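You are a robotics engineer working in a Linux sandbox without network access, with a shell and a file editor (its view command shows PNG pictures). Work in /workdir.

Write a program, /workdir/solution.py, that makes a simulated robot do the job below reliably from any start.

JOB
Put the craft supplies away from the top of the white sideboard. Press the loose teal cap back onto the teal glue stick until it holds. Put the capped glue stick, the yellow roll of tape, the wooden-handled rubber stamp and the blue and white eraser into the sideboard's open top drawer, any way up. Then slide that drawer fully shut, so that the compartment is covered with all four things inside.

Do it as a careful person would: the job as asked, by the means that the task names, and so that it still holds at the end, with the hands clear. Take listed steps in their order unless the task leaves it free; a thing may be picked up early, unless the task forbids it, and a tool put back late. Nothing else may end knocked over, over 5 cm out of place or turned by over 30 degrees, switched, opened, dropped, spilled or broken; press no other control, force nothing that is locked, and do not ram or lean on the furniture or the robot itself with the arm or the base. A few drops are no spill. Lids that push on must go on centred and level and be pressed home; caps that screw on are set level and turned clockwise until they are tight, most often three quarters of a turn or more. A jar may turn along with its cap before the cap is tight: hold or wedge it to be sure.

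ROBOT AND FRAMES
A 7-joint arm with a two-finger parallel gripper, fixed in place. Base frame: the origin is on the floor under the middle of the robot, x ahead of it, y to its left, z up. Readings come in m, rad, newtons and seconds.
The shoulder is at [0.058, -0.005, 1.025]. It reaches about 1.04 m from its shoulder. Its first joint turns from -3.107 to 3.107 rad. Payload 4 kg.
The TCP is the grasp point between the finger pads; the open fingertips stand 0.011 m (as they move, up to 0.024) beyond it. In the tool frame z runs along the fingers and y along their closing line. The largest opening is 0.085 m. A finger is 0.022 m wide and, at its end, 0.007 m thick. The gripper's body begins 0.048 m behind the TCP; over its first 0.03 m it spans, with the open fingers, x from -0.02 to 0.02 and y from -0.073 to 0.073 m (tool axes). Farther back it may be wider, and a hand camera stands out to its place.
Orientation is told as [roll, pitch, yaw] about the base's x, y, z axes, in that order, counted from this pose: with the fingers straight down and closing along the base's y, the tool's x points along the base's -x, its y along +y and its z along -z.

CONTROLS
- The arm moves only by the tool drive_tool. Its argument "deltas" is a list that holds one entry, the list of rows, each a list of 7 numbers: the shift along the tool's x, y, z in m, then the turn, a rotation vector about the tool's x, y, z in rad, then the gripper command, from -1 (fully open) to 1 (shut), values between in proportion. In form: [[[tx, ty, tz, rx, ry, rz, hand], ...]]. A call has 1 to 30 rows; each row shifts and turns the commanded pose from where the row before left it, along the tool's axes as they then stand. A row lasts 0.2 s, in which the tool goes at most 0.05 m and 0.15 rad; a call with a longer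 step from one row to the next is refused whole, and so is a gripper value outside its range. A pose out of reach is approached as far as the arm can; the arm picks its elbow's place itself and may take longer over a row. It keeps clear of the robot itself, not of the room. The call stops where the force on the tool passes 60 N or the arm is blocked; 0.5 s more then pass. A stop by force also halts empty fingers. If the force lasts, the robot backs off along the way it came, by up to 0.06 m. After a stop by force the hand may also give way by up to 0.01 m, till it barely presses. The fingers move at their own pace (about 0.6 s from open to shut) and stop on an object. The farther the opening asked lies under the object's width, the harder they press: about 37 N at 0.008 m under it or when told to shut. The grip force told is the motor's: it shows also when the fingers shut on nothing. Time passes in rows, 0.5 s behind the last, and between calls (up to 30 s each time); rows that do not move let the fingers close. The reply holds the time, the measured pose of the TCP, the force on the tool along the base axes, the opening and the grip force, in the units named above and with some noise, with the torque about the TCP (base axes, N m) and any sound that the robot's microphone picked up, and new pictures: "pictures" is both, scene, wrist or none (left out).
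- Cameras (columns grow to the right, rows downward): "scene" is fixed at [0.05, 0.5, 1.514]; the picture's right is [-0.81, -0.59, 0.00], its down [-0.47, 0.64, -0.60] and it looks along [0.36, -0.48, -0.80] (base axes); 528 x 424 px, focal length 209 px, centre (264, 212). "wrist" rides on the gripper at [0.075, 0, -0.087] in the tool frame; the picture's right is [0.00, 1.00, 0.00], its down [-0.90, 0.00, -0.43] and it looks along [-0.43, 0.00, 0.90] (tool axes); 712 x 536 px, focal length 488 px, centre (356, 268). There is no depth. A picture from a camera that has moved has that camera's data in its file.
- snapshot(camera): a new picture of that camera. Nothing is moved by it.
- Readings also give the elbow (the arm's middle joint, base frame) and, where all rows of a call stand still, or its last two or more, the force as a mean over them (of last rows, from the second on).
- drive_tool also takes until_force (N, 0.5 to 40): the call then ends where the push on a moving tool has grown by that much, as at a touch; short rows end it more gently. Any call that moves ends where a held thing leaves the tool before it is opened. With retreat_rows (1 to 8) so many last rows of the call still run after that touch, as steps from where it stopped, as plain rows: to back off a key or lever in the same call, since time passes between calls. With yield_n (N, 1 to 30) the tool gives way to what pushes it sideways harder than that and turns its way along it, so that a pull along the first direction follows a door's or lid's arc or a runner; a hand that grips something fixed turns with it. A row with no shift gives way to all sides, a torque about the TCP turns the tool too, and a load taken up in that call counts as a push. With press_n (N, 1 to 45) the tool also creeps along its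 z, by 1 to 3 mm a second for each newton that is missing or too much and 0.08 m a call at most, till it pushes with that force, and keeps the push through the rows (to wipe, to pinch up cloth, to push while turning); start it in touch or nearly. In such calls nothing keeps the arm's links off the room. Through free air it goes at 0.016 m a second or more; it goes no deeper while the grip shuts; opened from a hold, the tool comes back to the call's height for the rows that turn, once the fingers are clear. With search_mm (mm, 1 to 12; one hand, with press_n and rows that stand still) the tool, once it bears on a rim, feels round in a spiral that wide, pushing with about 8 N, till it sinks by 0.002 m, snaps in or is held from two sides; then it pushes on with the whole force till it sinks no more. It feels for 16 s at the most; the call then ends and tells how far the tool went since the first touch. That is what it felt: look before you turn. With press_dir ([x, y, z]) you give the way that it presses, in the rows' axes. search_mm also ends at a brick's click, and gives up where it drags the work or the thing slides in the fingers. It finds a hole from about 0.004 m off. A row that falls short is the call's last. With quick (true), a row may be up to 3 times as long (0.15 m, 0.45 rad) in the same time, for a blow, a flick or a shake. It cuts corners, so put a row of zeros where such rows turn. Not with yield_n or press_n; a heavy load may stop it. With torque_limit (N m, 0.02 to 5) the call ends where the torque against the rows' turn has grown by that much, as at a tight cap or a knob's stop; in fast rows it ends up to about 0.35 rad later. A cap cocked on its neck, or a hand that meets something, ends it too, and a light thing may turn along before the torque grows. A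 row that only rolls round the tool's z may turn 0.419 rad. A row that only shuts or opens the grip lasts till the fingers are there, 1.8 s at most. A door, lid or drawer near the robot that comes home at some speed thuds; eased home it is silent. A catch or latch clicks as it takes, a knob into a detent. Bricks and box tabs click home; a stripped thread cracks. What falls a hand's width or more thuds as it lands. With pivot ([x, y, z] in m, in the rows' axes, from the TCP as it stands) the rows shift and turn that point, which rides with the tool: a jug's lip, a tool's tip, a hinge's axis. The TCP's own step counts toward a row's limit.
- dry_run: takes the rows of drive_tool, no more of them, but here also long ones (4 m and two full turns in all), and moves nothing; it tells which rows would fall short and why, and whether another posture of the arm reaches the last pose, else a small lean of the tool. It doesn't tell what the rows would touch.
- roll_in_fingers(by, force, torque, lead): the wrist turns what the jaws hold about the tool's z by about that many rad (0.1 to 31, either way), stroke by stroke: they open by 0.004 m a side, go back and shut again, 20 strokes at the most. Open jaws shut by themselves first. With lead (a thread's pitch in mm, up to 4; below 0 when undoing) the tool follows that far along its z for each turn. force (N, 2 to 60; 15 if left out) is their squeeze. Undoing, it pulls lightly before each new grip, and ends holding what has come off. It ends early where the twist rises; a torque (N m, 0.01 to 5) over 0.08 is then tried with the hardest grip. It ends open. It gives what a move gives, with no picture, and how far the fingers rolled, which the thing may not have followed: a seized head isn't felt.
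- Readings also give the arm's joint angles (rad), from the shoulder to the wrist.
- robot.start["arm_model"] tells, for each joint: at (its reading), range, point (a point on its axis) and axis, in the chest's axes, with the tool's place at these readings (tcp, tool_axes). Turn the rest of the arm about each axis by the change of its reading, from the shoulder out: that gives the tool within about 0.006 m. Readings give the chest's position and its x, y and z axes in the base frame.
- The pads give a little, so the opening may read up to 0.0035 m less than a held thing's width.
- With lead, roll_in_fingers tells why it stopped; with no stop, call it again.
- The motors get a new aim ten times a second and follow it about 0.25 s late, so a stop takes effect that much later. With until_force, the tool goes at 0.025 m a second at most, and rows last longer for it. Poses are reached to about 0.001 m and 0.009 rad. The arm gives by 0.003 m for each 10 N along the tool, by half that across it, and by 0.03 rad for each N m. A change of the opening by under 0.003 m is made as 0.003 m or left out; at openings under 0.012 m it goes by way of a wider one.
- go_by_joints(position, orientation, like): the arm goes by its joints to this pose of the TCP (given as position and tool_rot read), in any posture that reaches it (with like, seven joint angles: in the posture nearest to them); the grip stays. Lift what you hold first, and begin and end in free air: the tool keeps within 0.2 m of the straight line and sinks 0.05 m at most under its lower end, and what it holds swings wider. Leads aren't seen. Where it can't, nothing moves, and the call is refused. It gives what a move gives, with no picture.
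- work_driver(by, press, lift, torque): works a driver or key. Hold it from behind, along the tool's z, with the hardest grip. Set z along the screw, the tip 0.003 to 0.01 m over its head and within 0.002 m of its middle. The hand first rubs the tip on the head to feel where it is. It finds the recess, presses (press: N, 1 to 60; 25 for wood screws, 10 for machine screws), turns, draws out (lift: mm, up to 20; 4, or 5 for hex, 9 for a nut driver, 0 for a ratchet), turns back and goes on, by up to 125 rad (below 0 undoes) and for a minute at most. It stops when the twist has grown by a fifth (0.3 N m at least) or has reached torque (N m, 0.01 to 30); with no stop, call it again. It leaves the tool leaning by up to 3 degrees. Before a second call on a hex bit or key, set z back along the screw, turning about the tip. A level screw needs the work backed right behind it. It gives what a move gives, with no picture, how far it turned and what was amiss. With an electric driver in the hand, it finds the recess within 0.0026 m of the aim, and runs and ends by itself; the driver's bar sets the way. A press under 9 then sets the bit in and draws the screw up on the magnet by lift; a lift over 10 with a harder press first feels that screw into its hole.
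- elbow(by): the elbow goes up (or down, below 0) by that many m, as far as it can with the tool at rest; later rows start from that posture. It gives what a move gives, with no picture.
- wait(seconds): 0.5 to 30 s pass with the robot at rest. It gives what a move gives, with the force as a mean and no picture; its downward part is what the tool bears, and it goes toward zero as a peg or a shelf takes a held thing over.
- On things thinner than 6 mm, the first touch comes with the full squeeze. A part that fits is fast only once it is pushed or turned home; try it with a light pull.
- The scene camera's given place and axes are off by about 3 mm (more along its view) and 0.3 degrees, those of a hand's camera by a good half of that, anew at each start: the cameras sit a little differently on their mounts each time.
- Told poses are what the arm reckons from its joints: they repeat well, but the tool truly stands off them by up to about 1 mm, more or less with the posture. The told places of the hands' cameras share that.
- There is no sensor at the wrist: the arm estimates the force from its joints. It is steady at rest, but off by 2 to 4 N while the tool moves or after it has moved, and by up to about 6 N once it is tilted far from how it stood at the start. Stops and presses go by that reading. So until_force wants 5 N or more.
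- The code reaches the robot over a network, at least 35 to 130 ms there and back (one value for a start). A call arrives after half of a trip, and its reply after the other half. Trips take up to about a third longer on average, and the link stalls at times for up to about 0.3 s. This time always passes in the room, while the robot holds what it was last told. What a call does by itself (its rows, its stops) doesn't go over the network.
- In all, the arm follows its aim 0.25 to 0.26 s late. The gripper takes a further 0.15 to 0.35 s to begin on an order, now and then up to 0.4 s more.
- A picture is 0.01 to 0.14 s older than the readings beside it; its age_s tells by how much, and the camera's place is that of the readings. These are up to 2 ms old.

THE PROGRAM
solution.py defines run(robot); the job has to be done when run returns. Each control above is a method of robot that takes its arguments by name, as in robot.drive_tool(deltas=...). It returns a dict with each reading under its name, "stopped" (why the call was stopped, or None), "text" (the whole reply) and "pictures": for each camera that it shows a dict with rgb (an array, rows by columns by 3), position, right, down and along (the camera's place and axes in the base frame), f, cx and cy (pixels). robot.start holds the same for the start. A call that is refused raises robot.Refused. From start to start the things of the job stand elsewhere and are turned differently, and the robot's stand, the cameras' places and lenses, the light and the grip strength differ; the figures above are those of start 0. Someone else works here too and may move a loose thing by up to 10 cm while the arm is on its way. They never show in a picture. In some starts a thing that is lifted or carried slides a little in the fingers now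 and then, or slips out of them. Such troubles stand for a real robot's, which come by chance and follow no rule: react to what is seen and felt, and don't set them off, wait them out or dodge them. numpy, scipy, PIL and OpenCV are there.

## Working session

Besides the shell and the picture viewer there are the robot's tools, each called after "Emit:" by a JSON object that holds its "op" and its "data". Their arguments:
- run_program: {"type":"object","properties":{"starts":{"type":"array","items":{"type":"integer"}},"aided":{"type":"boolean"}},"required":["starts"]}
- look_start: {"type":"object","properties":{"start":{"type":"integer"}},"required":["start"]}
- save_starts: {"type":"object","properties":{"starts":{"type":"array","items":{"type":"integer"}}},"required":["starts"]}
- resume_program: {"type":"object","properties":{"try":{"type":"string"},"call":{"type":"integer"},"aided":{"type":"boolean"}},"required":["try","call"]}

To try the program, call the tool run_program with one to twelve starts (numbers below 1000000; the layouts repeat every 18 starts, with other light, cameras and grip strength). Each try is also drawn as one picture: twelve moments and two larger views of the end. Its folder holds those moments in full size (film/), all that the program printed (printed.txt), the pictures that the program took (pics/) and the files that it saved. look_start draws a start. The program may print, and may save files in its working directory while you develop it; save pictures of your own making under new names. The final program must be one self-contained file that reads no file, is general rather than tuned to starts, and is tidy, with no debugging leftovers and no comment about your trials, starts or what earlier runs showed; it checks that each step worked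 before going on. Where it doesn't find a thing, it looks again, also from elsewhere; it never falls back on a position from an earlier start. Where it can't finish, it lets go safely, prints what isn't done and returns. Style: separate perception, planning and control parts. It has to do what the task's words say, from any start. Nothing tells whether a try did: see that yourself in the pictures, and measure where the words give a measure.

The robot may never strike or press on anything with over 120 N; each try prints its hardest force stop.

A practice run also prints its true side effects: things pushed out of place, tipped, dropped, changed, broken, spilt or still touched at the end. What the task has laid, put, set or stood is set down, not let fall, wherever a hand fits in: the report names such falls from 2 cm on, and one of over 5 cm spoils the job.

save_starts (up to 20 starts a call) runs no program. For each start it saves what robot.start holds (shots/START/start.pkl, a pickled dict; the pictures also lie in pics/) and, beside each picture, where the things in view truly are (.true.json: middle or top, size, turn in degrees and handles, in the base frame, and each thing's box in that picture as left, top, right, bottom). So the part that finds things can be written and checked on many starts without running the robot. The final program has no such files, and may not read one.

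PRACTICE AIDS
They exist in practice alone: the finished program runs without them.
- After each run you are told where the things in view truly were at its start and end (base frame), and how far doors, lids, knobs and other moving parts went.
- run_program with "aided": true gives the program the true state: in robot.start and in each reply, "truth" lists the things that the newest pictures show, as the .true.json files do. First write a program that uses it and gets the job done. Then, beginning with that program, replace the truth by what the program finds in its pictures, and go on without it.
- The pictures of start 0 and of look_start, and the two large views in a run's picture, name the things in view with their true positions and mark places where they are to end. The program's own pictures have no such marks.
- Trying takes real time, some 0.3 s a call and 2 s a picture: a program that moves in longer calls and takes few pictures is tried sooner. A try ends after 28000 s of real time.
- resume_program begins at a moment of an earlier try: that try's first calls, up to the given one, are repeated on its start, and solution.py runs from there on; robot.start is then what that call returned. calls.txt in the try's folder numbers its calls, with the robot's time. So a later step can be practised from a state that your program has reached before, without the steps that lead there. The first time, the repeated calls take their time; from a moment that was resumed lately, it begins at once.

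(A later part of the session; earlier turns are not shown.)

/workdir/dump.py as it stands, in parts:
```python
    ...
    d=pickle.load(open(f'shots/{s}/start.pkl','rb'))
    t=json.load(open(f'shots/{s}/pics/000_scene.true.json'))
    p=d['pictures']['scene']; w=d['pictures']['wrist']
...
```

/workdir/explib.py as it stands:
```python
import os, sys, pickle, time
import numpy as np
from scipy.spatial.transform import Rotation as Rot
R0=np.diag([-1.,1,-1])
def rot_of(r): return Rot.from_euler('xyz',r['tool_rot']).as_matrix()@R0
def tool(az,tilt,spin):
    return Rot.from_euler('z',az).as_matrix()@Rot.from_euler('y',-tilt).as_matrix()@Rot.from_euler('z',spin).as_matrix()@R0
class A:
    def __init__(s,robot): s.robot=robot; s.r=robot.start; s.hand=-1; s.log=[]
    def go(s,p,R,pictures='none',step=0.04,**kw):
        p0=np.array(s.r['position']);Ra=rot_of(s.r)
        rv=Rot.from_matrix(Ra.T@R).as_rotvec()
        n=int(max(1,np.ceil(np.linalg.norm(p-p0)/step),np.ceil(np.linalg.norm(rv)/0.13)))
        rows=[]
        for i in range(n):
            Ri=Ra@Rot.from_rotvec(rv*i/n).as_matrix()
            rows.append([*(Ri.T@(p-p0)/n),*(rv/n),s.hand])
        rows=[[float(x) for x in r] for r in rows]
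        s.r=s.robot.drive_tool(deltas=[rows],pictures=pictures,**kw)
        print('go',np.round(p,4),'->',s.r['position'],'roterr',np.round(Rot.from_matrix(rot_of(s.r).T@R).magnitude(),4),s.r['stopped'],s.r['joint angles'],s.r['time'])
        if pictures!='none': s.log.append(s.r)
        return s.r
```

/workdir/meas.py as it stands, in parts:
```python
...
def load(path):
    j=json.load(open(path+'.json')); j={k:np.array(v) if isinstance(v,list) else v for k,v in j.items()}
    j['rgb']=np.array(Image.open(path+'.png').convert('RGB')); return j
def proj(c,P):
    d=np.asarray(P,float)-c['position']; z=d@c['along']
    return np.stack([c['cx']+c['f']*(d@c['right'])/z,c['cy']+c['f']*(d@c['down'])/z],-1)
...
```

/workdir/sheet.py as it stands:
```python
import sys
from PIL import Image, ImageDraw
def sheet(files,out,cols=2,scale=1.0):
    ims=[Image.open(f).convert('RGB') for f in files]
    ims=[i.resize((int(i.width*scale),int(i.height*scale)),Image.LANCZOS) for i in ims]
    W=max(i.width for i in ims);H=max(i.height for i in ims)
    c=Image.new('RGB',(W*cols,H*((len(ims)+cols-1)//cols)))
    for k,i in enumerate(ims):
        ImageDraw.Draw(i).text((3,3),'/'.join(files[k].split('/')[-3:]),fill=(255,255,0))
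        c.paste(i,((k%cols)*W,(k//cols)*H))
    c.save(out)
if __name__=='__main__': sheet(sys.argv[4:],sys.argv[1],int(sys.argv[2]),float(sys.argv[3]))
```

View /workdir/v/a.png

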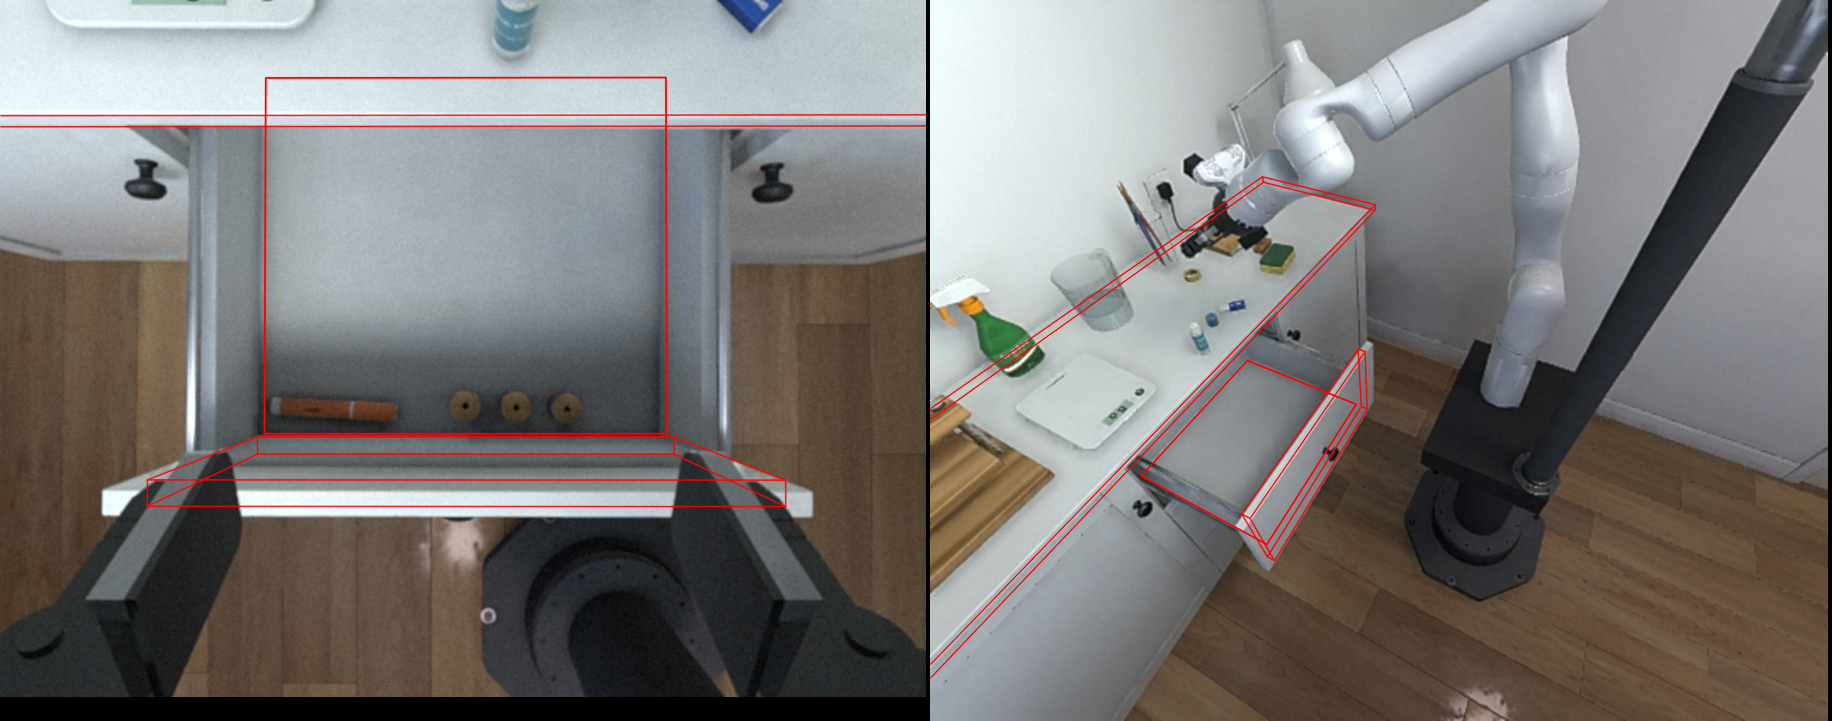

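View /workdir/v/b.png

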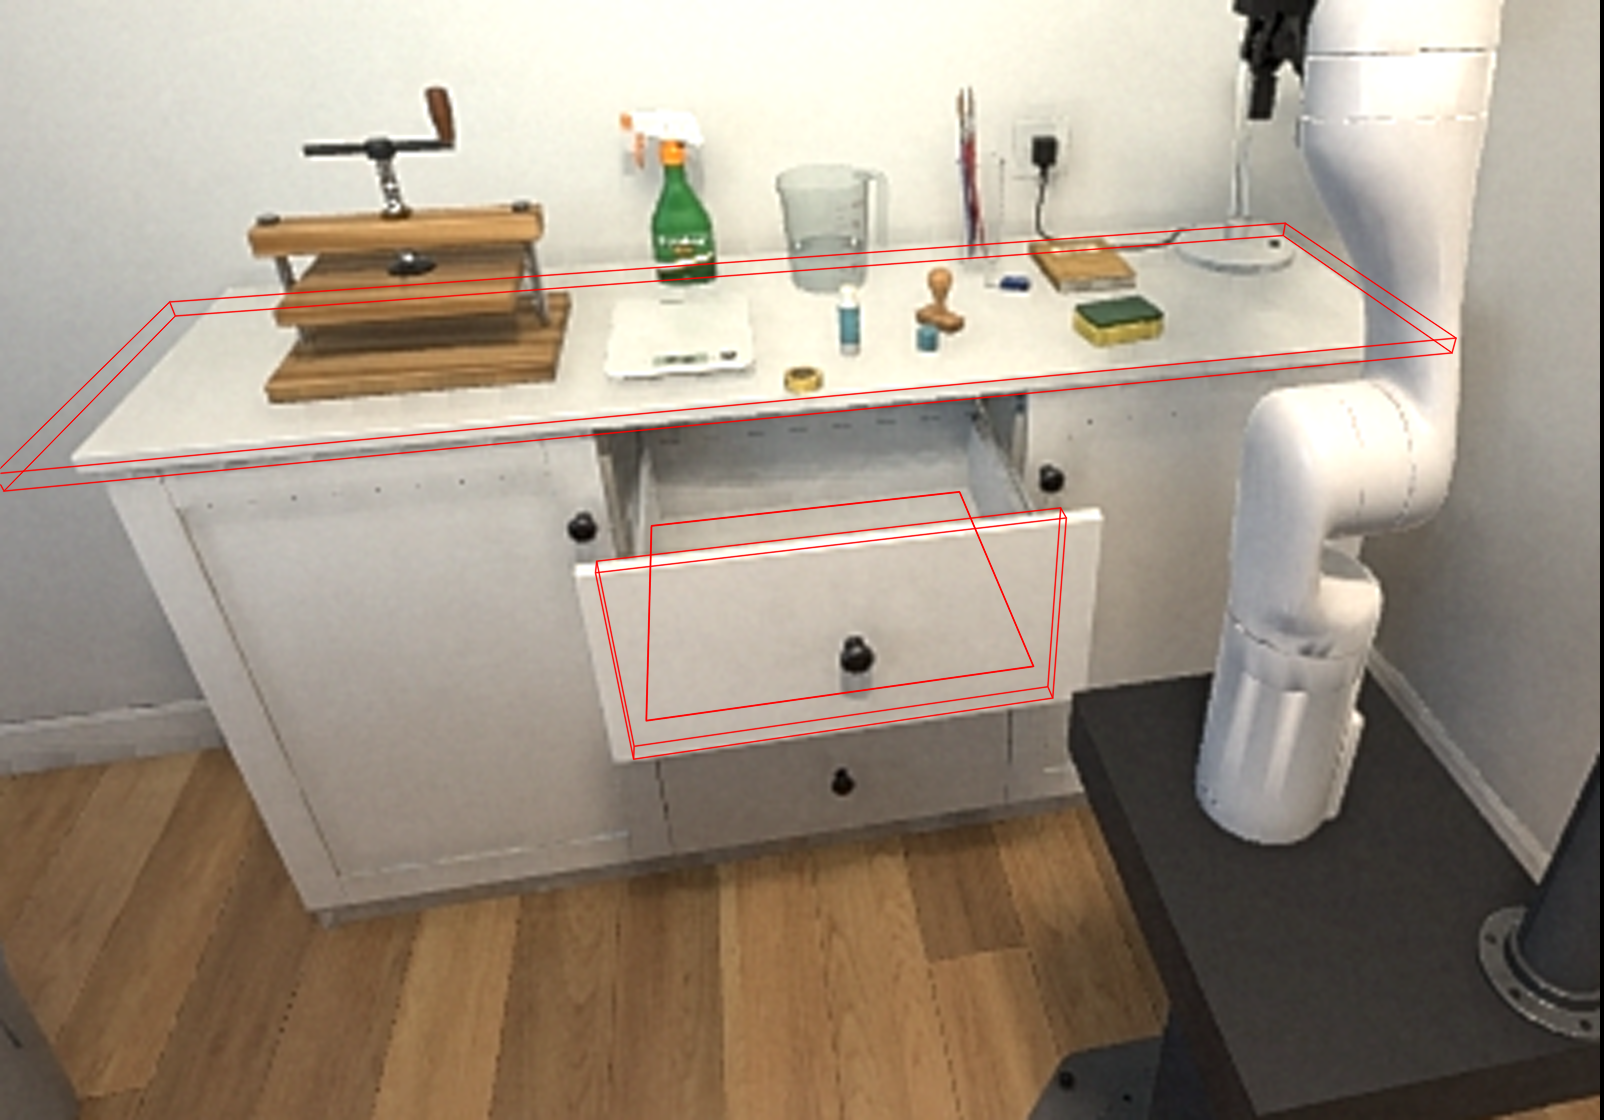

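```bash
cd /workdir; cat > truthlib.py <<'E'
import json, numpy as np
def board_truth(s):
    T={}
    for c in ('scene','wrist'):
        for th in json.load(open(f'/workdir/shots/{s%18}/pics/000_{c}.true.json'))['things']: T[th['name']]=th
    dr=T['top sideboard drawer']; a=np.arctan2(-dr['axis'][1],-dr['axis'][0])
    o=np.array(dr['handles'][0][:2])+0.29*np.array([np.cos(a),np.sin(a)])
    return o[0],o[1],a
E
python3 - <<'E'
from meas import *
from truthlib import *
ims=[]
for s in range(18):
    c=load(f'shots/{s}/pics/000_scene'); x,y,a=board_truth(s)
    U,V=np.meshgrid(np.arange(0.5,-0.06,-0.0028),np.arange(0.8,-0.85,-0.0028),indexing='ij')
    P=np.stack([x+U*np.cos(a)-V*np.sin(a),y+U*np.sin(a)+V*np.cos(a),0.8+0*U],-1)
    q=proj(c,P).astype(np.float32)-.5
    im=cv2.remap(c['rgb'],q[...,0],q[...,1],cv2.INTER_CUBIC)
    im=np.clip(im*(200/np.percentile(im,80)),0,255).astype(np.uint8)
    for v in np.arange(-.8,.81,.2): im[::4,int((0.8-v)/.0028)]=(255,0,0)
    for u in np.arange(0,.41,.2): im[int((0.5-u)/.0028),::4]=(255,0,0)
    cv2.putText(im,str(s),(5,20),0,.7,(255,0,0),2)
    ims.append(im)
Image.fromarray(np.vstack([np.hstack(ims[i:i+3]) for i in range(0,18,3)])).save('v/a.png')
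E
```

```text
(no output)
```

View /workdir/v/a.png

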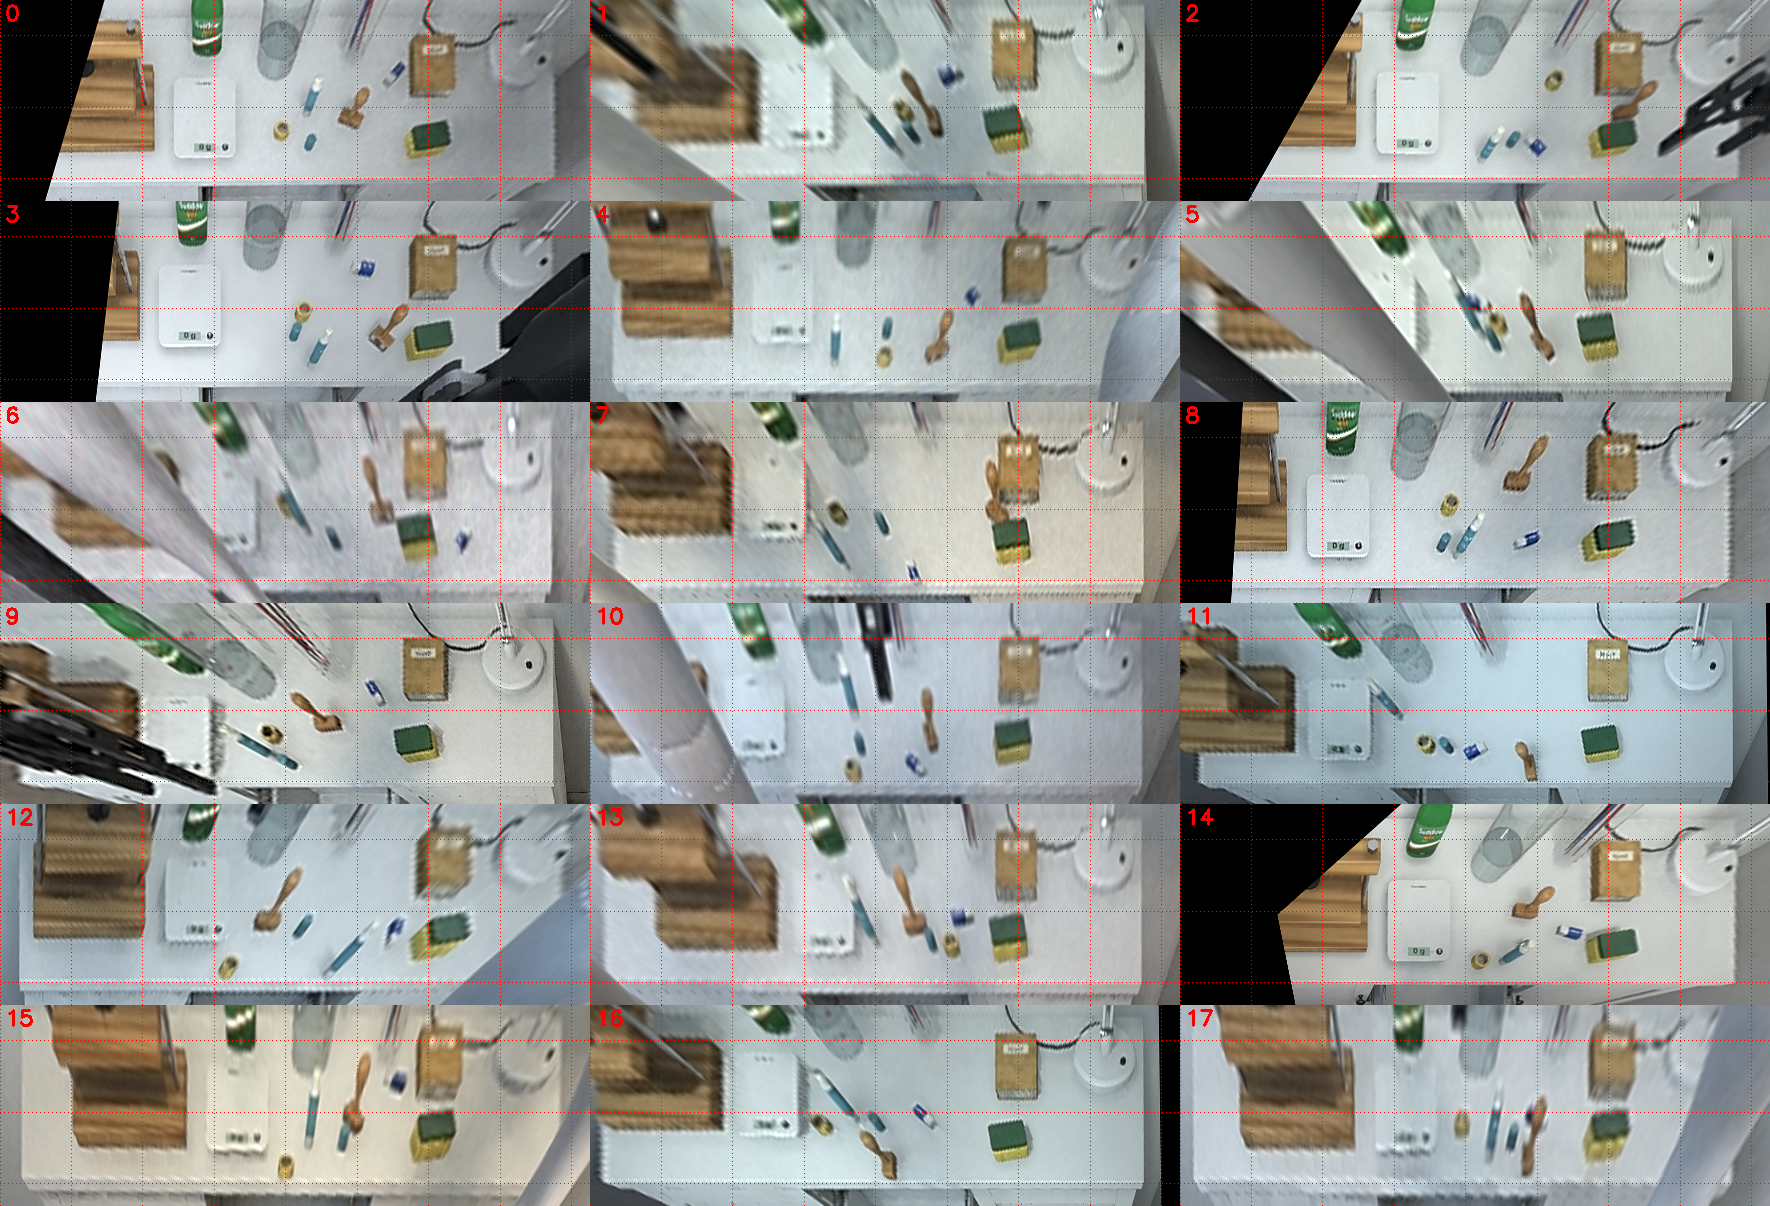

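```bash
cd /workdir; cat >> explib.py <<'E'
def brief(r): return {k:v for k,v in r.items() if k in('time','position','tool_rot','wrist_force','torque','grip_width','grasp_force','stopped') or k not in ('text','pictures','truth','joint angles','elbow','chest position','chest axes',"joints allow a turn about the tool's z of")}
def raw(a,d,n=1,rest=0,pictures='none',**kw):
    R=rot_of(a.r); t=R.T@np.array(d)/n
    rows=[[*map(float,t),0,0,0,a.hand]]*n+[[0,0,0,0,0,0,a.hand]]*rest
    a.r=a.robot.drive_tool(deltas=[rows],pictures=pictures,**kw); print('raw',d,brief(a.r))
    if pictures!='none': a.log.append(a.r)
    return a.r
def grip(a,w):
    a.hand=float(1-2*w/0.085); return raw(a,[0,0,0])
def tr(a):
    for t in a.r.get('truth',[]):
        if 'glue' in t['name']: print('    T',t)
E
cat > solution.py <<'E'
import sys; sys.path.insert(0,'/workdir')
from explib import *
def run(robot):
    a=A(robot)
    p=np.array(robot.start['position'])
    a.go(p+[0,0,0.04],tool(0,0,-1.5))
    a.go(p+[0,0,0.04],tool(0,0,-3.0))
    R=tool(0.1,0.35,np.pi); z=R[:,2]
    cap=np.array([0.73,0.157,0.815]); st=np.array([0.686,0.237,0.8])
    g=cap-z*0.012
    a.go(g+[0,0,0.12],R)
    for i in range(3): raw(a,[0,0,0],2)
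    for i in range(4): raw(a,[0.0003,0,0],1,1)
    for i in range(4): raw(a,[0,0.001,0],1,1)
    for i in range(4): a.go(g+[0,0,0.12],R)
    grip(a,0.045)
    a.go(g+[0,0,0.03],R,'wrist'); a.go(g,R); a.go(g,R,'wrist')
    grip(a,0.017); raw(a,[0,0,0],2,0,'wrist'); tr(a)
    a.go(g+[0,0,0.10],R,'wrist'); tr(a)
    off=np.array(a.r['position'])-np.array([t for t in a.r['truth'] if t['name']=='glue stick cap'][0]['centre'])
    print('off',off)
    h=st+off+[0,0,0.012+0.090]
    a.go(h+[0,0,0.01],R,'wrist'); a.go(h,R);a.go(h,R,'both'); tr(a)
    for i in range(15):
        r=raw(a,[0,0,-0.002],1,2,'wrist' if i%3==2 else 'none'); tr(a)
        if abs(r['wrist_force'][2])>30: break
    print(r['text'])
    grip(a,0.045); raw(a,[0,0,0.04],2,2,'both'); tr(a)
    pickle.dump(a.log,open('log.pkl','wb'))
E
```

```text
(no output)
```

Emit:
{"op": "run_program", "data": {"starts": [2], "aided": true}}

```text
start 2: the program ran to its end; ended at 55 s after 45 calls; force stops 0; side effects: none; picture: runs/005_start2/film.png
truly, at the start (base frame, m): glue stick middle [0.686, 0.237, 0.842], turned -101.0 degrees; washi tape roll middle [0.897, 0.041, 0.807], turned -6.0 degrees; top sideboard drawer inside top [0.58, 0.27, 0.576], turned -90.0 degrees; rubber stamp middle [0.81, -0.151, 0.839], turned 100.0 degrees; eraser middle [0.722, 0.092, 0.806], turned 46.0 degrees; top sideboard drawer middle [0.518, 0.27, 0.628], slid to 0.28 (shut 0.0, open 0.348); glue stick cap middle [0.73, 0.157, 0.812], turned 0.0 degrees
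truly, at the end (base frame, m): glue stick middle [0.687, 0.237, 0.842], turned -100.0 degrees; top sideboard drawer inside top [0.58, 0.27, 0.576], turned -90.0 degrees; rubber stamp middle [0.81, -0.151, 0.839], turned 100.0 degrees; eraser middle [0.722, 0.092, 0.806], turned 46.0 degrees; top sideboard drawer middle [0.518, 0.27, 0.628], slid to 0.28 (shut 0.0, open 0.348); glue stick cap middle [0.69, 0.236, 0.884], turned 4.0 degrees; kitchen scale tare button middle [0.712, 0.392, 0.819], slid to -0.0 (shut 0.0, open 0.002); kitchen scale middle [0.798, 0.447, 0.809], turned -90.0 degrees; measuring jug middle [0.968, 0.237, 0.872], turned -60.0 degrees; art brush middle [0.972, 0.05, 0.924], turned 94.0 degrees; art brush middle [0.983, 0.057, 0.926], turned 98.0 degrees; sponge middle [0.728, -0.11, 0.816]; art brush middle [1.0, 0.052, 0.926], turned 50.0 degrees; tall glass middle [0.986, 0.035, 0.875], turned 0.0 degrees; water mister middle [1.008, 0.447, 0.912], turned -90.0 degrees; water mister trigger middle [1.008, 0.478, 0.98], turned to -0.0 degrees (shut 0.0, open 20.0)
truly, parts that move: top sideboard drawer slides from 0 (shut) to 348 (open) mm: 280 at the start, 280 to 280 on the way, 280 at the end; kitchen scale tare button slides from 0 (shut) to 2 (open) mm: -0 at the start, -0 to -0 on the way, -0 at the end; Advent journal cover turns from 0 (shut) to 175 (open) degrees: -0 at the start, -0 to -0 on the way, -0 at the end; water mister trigger turns from 0 (shut) to 20 (open) degrees: -0 at the start, -0 to -0 on the way, -0 at the end
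024], 'yaw': 2.0, 'tilt': 2, 'foot_top_z': [0.875, 0.9]}
raw [0, 0, -0.002] {'stopped': None, 'time': 50.8, 'position': [0.6844, 0.2369, 0.9014], 'tool_rot': [-0.016, 0.359, -3.047], 'wrist_force': [-1.5, -1.7, 13.6], 'mean force': [-1.76, -1.48, 13.61], 'torque': [0.28, -0.08, 0.25], 'grip_width': 0.0255, 'grasp_force': 22.0}
    T {'name': 'glue stick', 'centre': [0.687, 0.238, 0.842], 'size': [0.025, 0.025, 0.084], 'yaw': -100.0, 'tilt': 2, 'foot_top_z': [0.8, 0.884]}
    T {'name': 'glue stick cap', 'centre': [0.688, 0.238, 0.887], 'size': [0.026, 0.026, 0.024], 'yaw': 3.0, 'tilt': 3, 'foot_top_z': [0.874, 0.9]}
raw [0, 0, -0.002] {'stopped': None, 'time': 52.0, 'position': [0.6848, 0.2369, 0.9007], 'tool_rot': [-0.018, 0.363, -3.049], 'wrist_force': [-1.6, -1.4, 15.4], 'mean force': [-1.7, -1.42, 15.48], 'torque': [0.29, -0.09, 0.24], 'grip_width': 0.0253, 'grasp_force': 21.8}
    T {'name': 'glue stick', 'centre': [0.687, 0.238, 0.842], 'size': [0.025, 0.025, 0.084], 'yaw': -100.0, 'tilt': 1, 'foot_top_z': [0.8, 0.884]}
    T {'name': 'glue stick cap', 'centre': [0.689, 0.238, 0.887], 'size': [0.026, 0.026, 0.024], 'yaw': 3.0, 'tilt': 3, 'foot_top_z': [0.874, 0.9]}
time: 52.0
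position: [0.6848, 0.2369, 0.9007]
tool_rot: [-0.018, 0.363, -3.049]
wrist_force: [-1.6, -1.4, 15.4]
mean force: [-1.7, -1.42, 15.48]
torque: [0.29, -0.09, 0.24]
grip_width: 0.0253
grasp_force: 21.8
joint angles: [0.171, 0.789, -0.445, 1.302, 0.581, 0.82, -0.686]
elbow: [0.3531, 0.0438, 1.323]
joints allow a turn about the tool's z of: [3.316, -4.014]
chest position: [-0.0004, -0.0001, 1.0248]
chest axes: [[1.0, 0.0, 0.0004], [0.0, 1.0, 0.0001], [-0.0004, -0.0001, 1.0]]
raw [0, 0, 0] {'stopped': None, 'time': 53.8, 'position': [0.6848, 0.2366, 0.9003], 'tool_rot': [-0.018, 0.363, -3.047], 'wrist_force': [0.1, -1.1, -1.9], 'mean force': [0.1, -1.0, -1.15], 'torque': [0.05, -0.1, 0.26], 'grip_width': 0.0449, 'grasp_force': 0.0}
raw [0, 0, 0.04] {'stopped': None, 'time': 55.1, 'position': [0.683, 0.2356, 0.9263], 'tool_rot': [-0.003, 0.349, -3.044], 'wrist_force': [0.8, -0.6, -0.8], 'mean force': [0.67, -0.62, -0.32], 'torque': [-0.09, 0.01, 0.14], 'grip_width': 0.0449, 'grasp_force': 0.0}
    T {'name': 'glue stick', 'centre': [0.687, 0.237, 0.842], 'size': [0.025, 0.025, 0.084], 'yaw': -100.0, 'tilt': 0, 'foot_top_z': [0.8, 0.883]}
    T {'name': 'glue stick cap', 'centre': [0.69, 0.236, 0.884], 'size': [0.026, 0.026, 0.024], 'yaw': 4.0, 'tilt': 16, 'foot_top_z': [0.868, 0.901]}
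```

```bash
cd /workdir; sed -e "s/'stopped': None, //; s/'size': \[[^]]*\], //; s/'name': //; s/'mean force': \[[^]]*\], //; s/'time'/t/; s/'position'/p/; s/'tool_rot'/r/; s/'wrist_force'/F/; s/'grip_width'/w/; s/'grasp_force'/g/; s/'foot_top_z'//; s/'centre'//" runs/005_start2/printed.txt | head -82| cut -c1-200; P=runs/005_start2/pics; ls $P | grep wrist.png | tr '\n' ' '
```

```text
go [0.4153 0.1021 1.1694] -> [0.4157, 0.1027, 1.1693] roterr 0.0046 None [-0.419, 0.239, -0.935, 1.29, 0.194, 1.71, 1.166] 3.0
go [0.4153 0.1021 1.1694] -> [0.4149, 0.1014, 1.169] roterr 0.0041 None [-0.237, 0.183, -0.646, 1.3, 0.106, 1.693, -0.244] 5.9
go [0.7259 0.1566 0.9463] -> [0.7267, 0.1556, 0.9477] roterr 0.0046 None [0.017, 0.785, -0.494, 1.152, 0.518, 0.962, -0.457] 9.2
raw [0, 0, 0] {t: 10.9, p: [0.7268, 0.1556, 0.9477], r: [0.002, 0.354, -3.042], F: [0.0, -0.5, -1.6], 'torque': [-0.04, -0.07, 0.08], w: 0.0851, g: 0.0}
raw [0, 0, 0] {t: 11.9, p: [0.7267, 0.1556, 0.9477], r: [0.002, 0.354, -3.042], F: [0.0, -0.6, -1.6], 'torque': [-0.05, -0.08, 0.09], w: 0.0851, g: 0.0}
raw [0, 0, 0] {t: 12.9, p: [0.7267, 0.1556, 0.9477], r: [0.002, 0.354, -3.042], F: [0.0, -0.6, -1.5], 'torque': [-0.03, -0.06, 0.09], w: 0.0851, g: 0.0}
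raw [0.0003, 0, 0] {t: 13.8, p: [0.7268, 0.1556, 0.9477], r: [0.002, 0.354, -3.042], F: [0.0, -0.7, -1.5], 'torque': [-0.04, -0.06, 0.08], w: 0.0851, g: 0.0}
raw [0.0003, 0, 0] {t: 14.8, p: [0.7273, 0.1557, 0.9466], r: [0.002, 0.354, -3.042], F: [0.0, -0.8, -0.1], 'torque': [-0.07, 0.01, 0.11], w: 0.0851, g: 0.1}
raw [0.0003, 0, 0] {t: 15.7, p: [0.7273, 0.1557, 0.9469], r: [0.002, 0.354, -3.042], F: [0.0, -0.8, -0.1], 'torque': [-0.06, 0.0, 0.13], w: 0.0851, g: 0.1}
raw [0.0003, 0, 0] {t: 16.7, p: [0.7283, 0.1564, 0.947], r: [0.002, 0.354, -3.042], F: [0.5, -0.9, -0.9], 'torque': [-0.04, 0.01, 0.14], w: 0.0851, g: 0.0}
raw [0, 0.001, 0] {t: 17.6, p: [0.7278, 0.1572, 0.9469], r: [0.002, 0.354, -3.042], F: [0.6, -0.1, -0.8], 'torque': [-0.15, 0.01, 0.1], w: 0.0851, g: 0.0}
raw [0, 0.001, 0] {t: 18.6, p: [0.7284, 0.1585, 0.9474], r: [0.002, 0.354, -3.042], F: [1.2, -1.2, -1.0], 'torque': [0.03, 0.03, 0.14], w: 0.0851, g: 0.0}
raw [0, 0.001, 0] {t: 19.6, p: [0.7277, 0.1592, 0.9467], r: [0.002, 0.354, -3.042], F: [1.1, -1.0, -0.3], 'torque': [0.0, 0.01, 0.12], w: 0.0851, g: 0.1}
raw [0, 0.001, 0] {t: 20.5, p: [0.7278, 0.159, 0.9471], r: [0.002, 0.354, -3.042], F: [1.2, -1.0, -0.4], 'torque': [0.02, 0.0, 0.12], w: 0.0851, g: 0.1}
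go [0.7259 0.1566 0.9463] -> [0.7257, 0.1572, 0.9464] roterr 0.0054 None [0.021, 0.785, -0.49, 1.157, 0.518, 0.958, -0.463] 21.3
go [0.7259 0.1566 0.9463] -> [0.7262, 0.1573, 0.9461] roterr 0.0055 None [0.016, 0.792, -0.499, 1.145, 0.511, 0.969, -0.447] 22.0
go [0.7259 0.1566 0.9463] -> [0.7263, 0.1562, 0.9462] roterr 0.0053 None [0.023, 0.787, -0.489, 1.15, 0.518, 0.965, -0.459] 22.9
go [0.7259 0.1566 0.9463] -> [0.7257, 0.1571, 0.9465] roterr 0.0067 None [0.017, 0.789, -0.494, 1.147, 0.51, 0.967, -0.456] 23.7
raw [0, 0, 0] {t: 25.0, p: [0.7258, 0.1569, 0.9463], r: [-0.005, 0.347, -3.039], F: [-1.3, -0.2, -0.2], 'torque': [-0.11, -0.32, 0.14], w: 0.0451, g: 0.0}
go [0.7259 0.1566 0.8563] -> [0.726, 0.1564, 0.8573] roterr 0.0047 None [0.028, 0.876, -0.45, 1.279, 0.6, 0.757, -0.553] 26.2
go [0.7259 0.1566 0.8263] -> [0.7256, 0.1561, 0.8263] roterr 0.0051 None [0.042, 0.916, -0.421, 1.297, 0.616, 0.705, -0.574] 27.0
go [0.7259 0.1566 0.8263] -> [0.726, 0.1564, 0.8254] roterr 0.0051 None [0.042, 0.92, -0.419, 1.295, 0.616, 0.703, -0.574] 27.7
raw [0, 0, 0] {t: 29.7, p: [0.7259, 0.1573, 0.8268], r: [-0.002, 0.354, -3.044], F: [0.8, -1.0, 1.0], 'torque': [0.29, -0.05, 0.07], w: 0.0255, g: 22.9}
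raw [0, 0, 0] {t: 30.7, p: [0.7259, 0.1573, 0.8268], r: [-0.002, 0.354, -3.044], F: [0.9, -0.9, 1.1], 'torque': [0.28, -0.04, 0.06], w: 0.0255, g: 22.5}
    T {'glue stick', : [0.686, 0.237, 0.842], 'yaw': -101.0, 'tilt': 0, : [0.8, 0.883]}
    T {'glue stick cap', : [0.73, 0.158, 0.812], 'yaw': 1.0, 'tilt': 0, : [0.8, 0.824]}
go [0.7259 0.1566 0.9263] -> [0.726, 0.1558, 0.9249] roterr 0.003 None [0.019, 0.806, -0.482, 1.183, 0.529, 0.916, -0.473] 31.9
    T {'glue stick', : [0.686, 0.237, 0.842], 'yaw': -101.0, 'tilt': 0, : [0.8, 0.883]}
    T {'glue stick cap', : [0.73, 0.157, 0.91], 'yaw': 1.0, 'tilt': 0, : [0.898, 0.922]}
off [-0.004  -0.0012  0.0149]
go [0.682  0.2358 0.9269] -> [0.6822, 0.2354, 0.9276] roterr 0.0033 None [0.173, 0.764, -0.464, 1.253, 0.571, 0.913, -0.663] 33.0
go [0.682  0.2358 0.9169] -> [0.6817, 0.237, 0.9168] roterr 0.0082 None [0.173, 0.777, -0.461, 1.267, 0.576, 0.887, -0.665] 33.8
go [0.682  0.2358 0.9169] -> [0.6821, 0.2357, 0.9162] roterr 0.0105 None [0.168, 0.777, -0.463, 1.265, 0.567, 0.887, -0.665] 34.5
    T {'glue stick', : [0.686, 0.237, 0.842], 'yaw': -101.0, 'tilt': 0, : [0.8, 0.883]}
    T {'glue stick cap', : [0.686, 0.237, 0.902], 'yaw': 1.0, 'tilt': 0, : [0.89, 0.914]}
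raw [0, 0, -0.002] {t: 35.7, p: [0.682, 0.2357, 0.9141], r: [-0.007, 0.344, -3.046], F: [-0.7, -0.4, 0.1], 'torque': [-0.02, -0.19, 0.19], w: 0.0255, g: 22.4}
    T {'glue stick', : [0.686, 0.237, 0.842], 'yaw': -101.0, 'tilt': 0, : [0.8, 0.883]}
    T {'glue stick cap', : [0.686, 0.237, 0.9], 'yaw': 1.0, 'tilt': 0, : [0.887, 0.912]}
raw [0, 0, -0.002] {t: 36.9, p: [0.6825, 0.2349, 0.9122], r: [-0.007, 0.344, -3.046], F: [-0.3, -0.8, -0.8], 'torque': [-0.03, -0.18, 0.21], w: 0.0255, g: 22.5}
    T {'glue stick', : [0.686, 0.237, 0.842], 'yaw': -101.0, 'tilt': 0, : [0.8, 0.883]}
    T {'glue stick cap', : [0.687, 0.236, 0.897], 'yaw': 1.0, 'tilt': 0, : [0.885, 0.91]}
raw [0, 0, -0.002] {t: 38.0, p: [0.6825, 0.235, 0.9099], r: [-0.007, 0.344, -3.046], F: [1.0, -0.3, -1.5], 'torque': [-0.1, -0.01, 0.19], w: 0.0255, g: 22.3}
    T {'glue stick', : [0.686, 0.237, 0.842], 'yaw': -101.0, 'tilt': 0, : [0.8, 0.883]}
    T {'glue stick cap', : [0.687, 0.236, 0.895], 'yaw': 1.0, 'tilt': 0, : [0.883, 0.907]}
raw [0, 0, -0.002] {t: 39.2, p: [0.6829, 0.2352, 0.9082], r: [-0.007, 0.344, -3.046], F: [1.0, -0.1, -0.6], 'torque': [-0.15, 0.05, 0.2], w: 0.0255, g: 22.8}
    T {'glue stick', : [0.686, 0.237, 0.842], 'yaw': -101.0, 'tilt': 0, : [0.8, 0.883]}
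    T {'glue stick cap', : [0.687, 0.236, 0.893], 'yaw': 1.0, 'tilt': 0, : [0.881, 0.906]}
raw [0, 0, -0.002] {t: 40.4, p: [0.6826, 0.2351, 0.9062], r: [-0.007, 0.344, -3.046], F: [0.0, -0.1, -0.7], 'torque': [-0.17, -0.01, 0.2], w: 0.0255, g: 22.5}
    T {'glue stick', : [0.686, 0.237, 0.842], 'yaw': -101.0, 'tilt': 0, : [0.8, 0.883]}
    T {'glue stick cap', : [0.687, 0.236, 0.891], 'yaw': 1.0, 'tilt': 0, : [0.879, 0.904]}
raw [0, 0, -0.002] {t: 41.5, p: [0.6825, 0.2352, 0.904], r: [-0.007, 0.344, -3.046], F: [0.4, 0.7, -0.6], 'torque': [-0.27, 0.03, 0.22], w: 0.0255, g: 22.5}
    T {'glue stick', : [0.686, 0.237, 0.842], 'yaw': -101.0, 'tilt': 0, : [0.8, 0.883]}
    T {'glue stick cap', : [0.687, 0.236, 0.889], 'yaw': 1.0, 'tilt': 0, : [0.877, 0.902]}
raw [0, 0, -0.002] {t: 42.7, p: [0.6828, 0.2352, 0.9025], r: [-0.008, 0.346, -3.046], F: [0.3, 0.1, 0.1], 'torque': [-0.13, 0.04, 0.23], w: 0.0255, g: 22.5}
    T {'glue stick', : [0.686, 0.237, 0.842], 'yaw': -101.0, 'tilt': 0, : [0.8, 0.884]}
    T {'glue stick cap', : [0.687, 0.236, 0.888], 'yaw': 1.0, 'tilt': 0, : [0.876, 0.9]}
raw [0, 0, -0.002] {t: 43.9, p: [0.683, 0.2354, 0.9023], r: [-0.008, 0.346, -3.046], F: [0.2, 0.0, 2.1], 'torque': [-0.1, 0.08, 0.23], w: 0.0255, g: 22.5}
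    T {'glue stick', : [0.686, 0.237, 0.842], 'yaw': -101.0, 'tilt': 0, : [0.8, 0.884]}
    T {'glue stick cap', : [0.687, 0.236, 0.888], 'yaw': 1.0, 'tilt': 0, : [0.876, 0.9]}
raw [0, 0, -0.002] {t: 45.0, p: [0.6829, 0.2355, 0.9022], r: [-0.011, 0.349, -3.046], F: [-0.3, -0.2, 4.1], 'torque': [-0.08, 0.01, 0.24], w: 0.0255, g: 22.3}
    T {'glue stick', : [0.686, 0.237, 0.842], 'yaw': -101.0, 'tilt': 0, : [0.8, 0.884]}
    T {'glue stick cap', : [0.687, 0.236, 0.888], 'yaw': 1.0, 'tilt': 0, : [0.876, 0.9]}
raw [0, 0, -0.002] {t: 46.2, p: [0.6829, 0.2359, 0.9022], r: [-0.012, 0.35, -3.048], F: [-0.6, 0.0, 6.3], 'torque': [-0.08, 0.03, 0.21], w: 0.0255, g: 21.8}
    T {'glue stick', : [0.686, 0.237, 0.842], 'yaw': -101.0, 'tilt': 1, : [0.8, 0.884]}
    T {'glue stick cap', : [0.687, 0.237, 0.888], 'yaw': 1.0, 'tilt': 0, : [0.876, 0.9]}
raw [0, 0, -0.002] {t: 47.3, p: [0.6834, 0.2364, 0.9021], r: [-0.012, 0.352, -3.048], F: [-0.7, -0.5, 8.7], 'torque': [-0.05, 0.09, 0.24], w: 0.0255, g: 22.8}
    T {'glue stick', : [0.686, 0.238, 0.842], 'yaw': -101.0, 'tilt': 1, : [0.8, 0.884]}
    T {'glue stick cap', : [0.687, 0.237, 0.888], 'yaw': 2.0, 'tilt': 0, : [0.875, 0.9]}
raw [0, 0, -0.002] {t: 48.5, p: [0.6834, 0.2363, 0.9021], r: [-0.014, 0.356, -3.047], F: [-0.7, -0.6, 10.2], 'torque': [0.01, 0.01, 0.22], w: 0.0255, g: 22.3}
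    T {'glue stick', : [0.686, 0.238, 0.842], 'yaw': -101.0, 'tilt': 1, : [0.8, 0.884]}
    T {'glue stick cap', : [0.687, 0.237, 0.887], 'yaw': 2.0, 'tilt': 1, : [0.875, 0.9]}
raw [0, 0, -0.002] {t: 49.7, p: [0.684, 0.2367, 0.9016], r: [-0.014, 0.358, -3.047], F: [-1.1, -1.2, 12.3], 'torque': [0.15, 0.01, 0.24], w: 0.0255, g: 22.1}
    T {'glue stick', : [0.687, 0.238, 0.842], 'yaw': -100.0, 'tilt': 1, : [0.8, 0.884]}
    T {'glue stick cap', : [0.688, 0.238, 0.887], 'yaw': 2.0, 'tilt': 2, : [0.875, 0.9]}
raw [0, 0, -0.002] {t: 50.8, p: [0.6844, 0.2369, 0.9014], r: [-0.016, 0.359, -3.047], F: [-1.5, -1.7, 13.6], 'torque': [0.28, -0.08, 0.25], w: 0.0255, g: 22.0}
    T {'glue stick', : [0.687, 0.238, 0.842], 'yaw': -100.0, 'tilt': 2, : [0.8, 0.884]}
    T {'glue stick cap', : [0.688, 0.238, 0.887], 'yaw': 3.0, 'tilt': 3, : [0.874, 0.9]}
raw [0, 0, -0.002] {t: 52.0, p: [0.6848, 0.2369, 0.9007], r: [-0.018, 0.363, -3.049], F: [-1.6, -1.4, 15.4], 'torque': [0.29, -0.09, 0.24], w: 0.0253, g: 21.8}
    T {'glue stick', : [0.687, 0.238, 0.842], 'yaw': -100.0, 'tilt': 1, : [0.8, 0.884]}
    T {'glue stick cap', : [0.689, 0.238, 0.887], 'yaw': 3.0, 'tilt': 3, : [0.874, 0.9]}
time: 52.0
position: [0.6848, 0.2369, 0.9007]
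000_wrist.png 024_wrist.png 026_wrist.png 029_wrist.png 030_wrist.png 031_wrist.png 034_wrist.png 037_wrist.png 041_wrist.png 044_wrist.png 048_wrist.png 051_wrist.png 054_wrist.png 
```

```bash
cd /workdir; P=runs/005_start2/pics; python3 sheet.py v/a.png 3 0.85 $P/024_wrist.png $P/026_wrist.png $P/029_wrist.png $P/031_wrist.png $P/034_wrist.png $P/054_wrist.png; cat runs/005_start2/calls.txt | sed -n 20,32p
```

```text
20 26.2 s drive_tool
21 27.0 s drive_tool
22 27.7 s drive_tool
23 29.7 s drive_tool
24 30.7 s drive_tool
25 31.9 s drive_tool
26 33.0 s drive_tool
27 33.8 s drive_tool
28 34.5 s drive_tool
29 35.7 s drive_tool
30 36.9 s drive_tool
31 38.0 s drive_tool
32 39.2 s drive_tool
```

View /workdir/v/a.png

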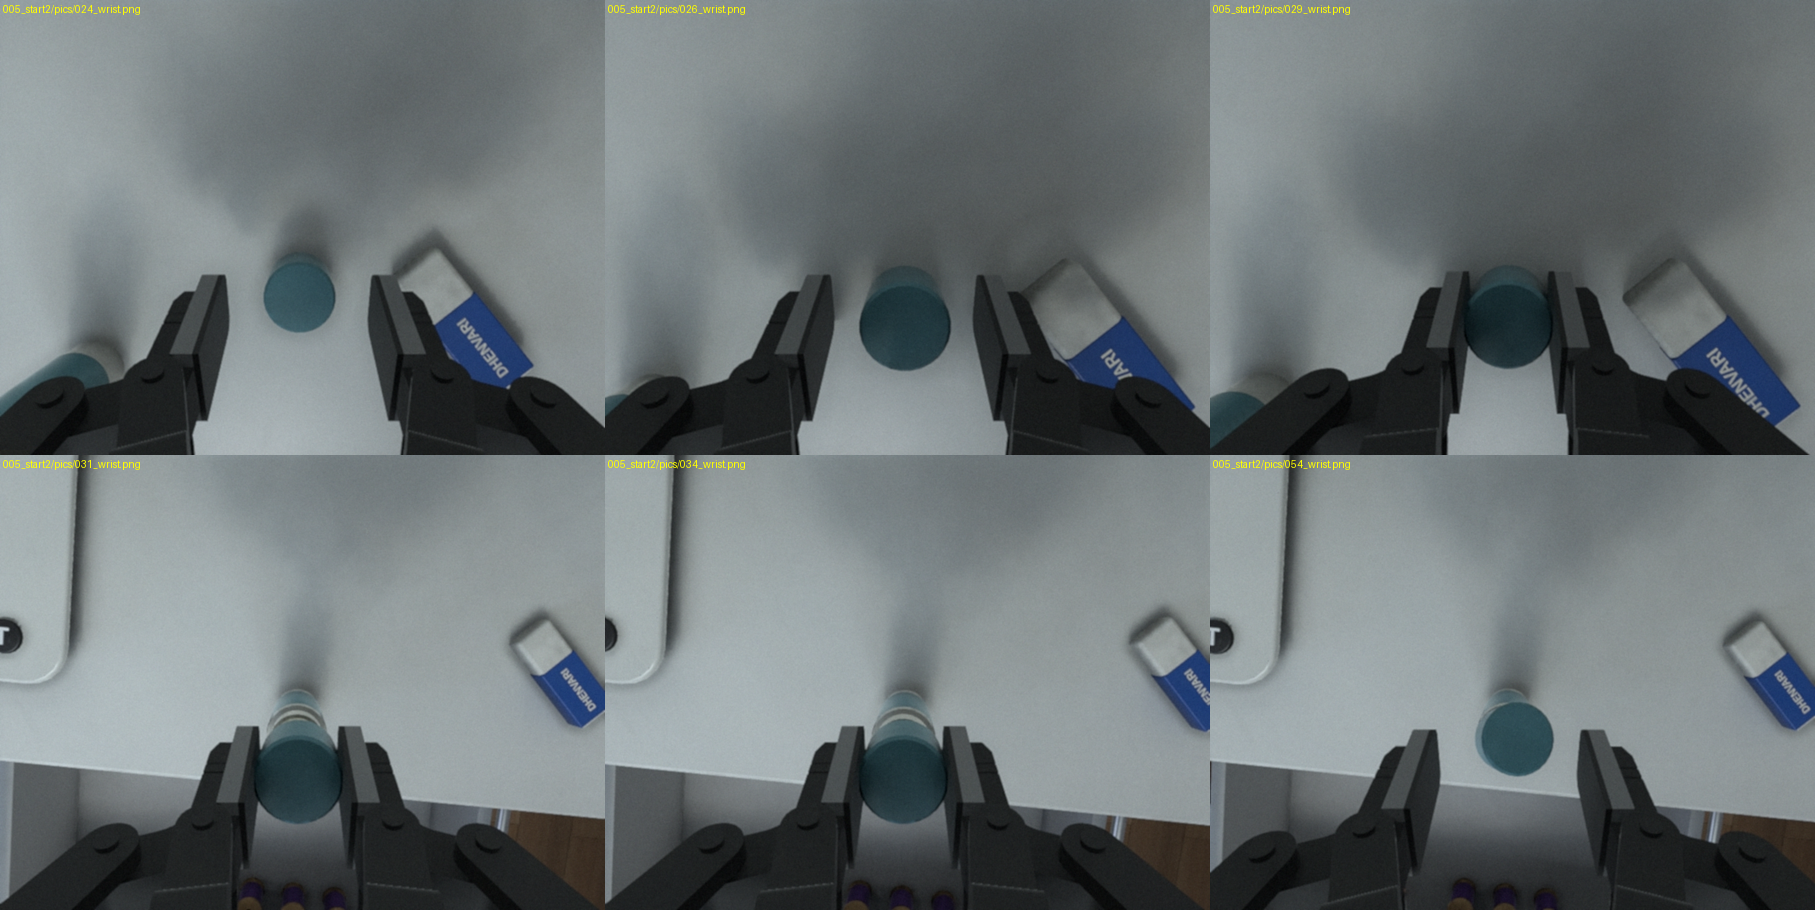

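```bash
cd /workdir; cat > solution.py <<'E'
import sys; sys.path.insert(0,'/workdir')
from explib import *
def run(robot):
    a=A(robot); a.hand=float(1-2*0.017/0.085)
    r=raw(a,[0,0,-0.02],4,0,until_force=5); print(r['text']); tr(a)
    R=rot_of(a.r); d=[float(x) for x in R.T@[0,0,-1]]
    r=raw(a,[0,0,0],5,0,press_n=25,search_mm=3,press_dir=d); print(r['text']); tr(a)
    r=raw(a,[0,0,0],3,0,'wrist'); tr(a)
    grip(a,0.045); raw(a,[0,0,0.04],2,2,'both'); tr(a)
E
```

```text
(no output)
```

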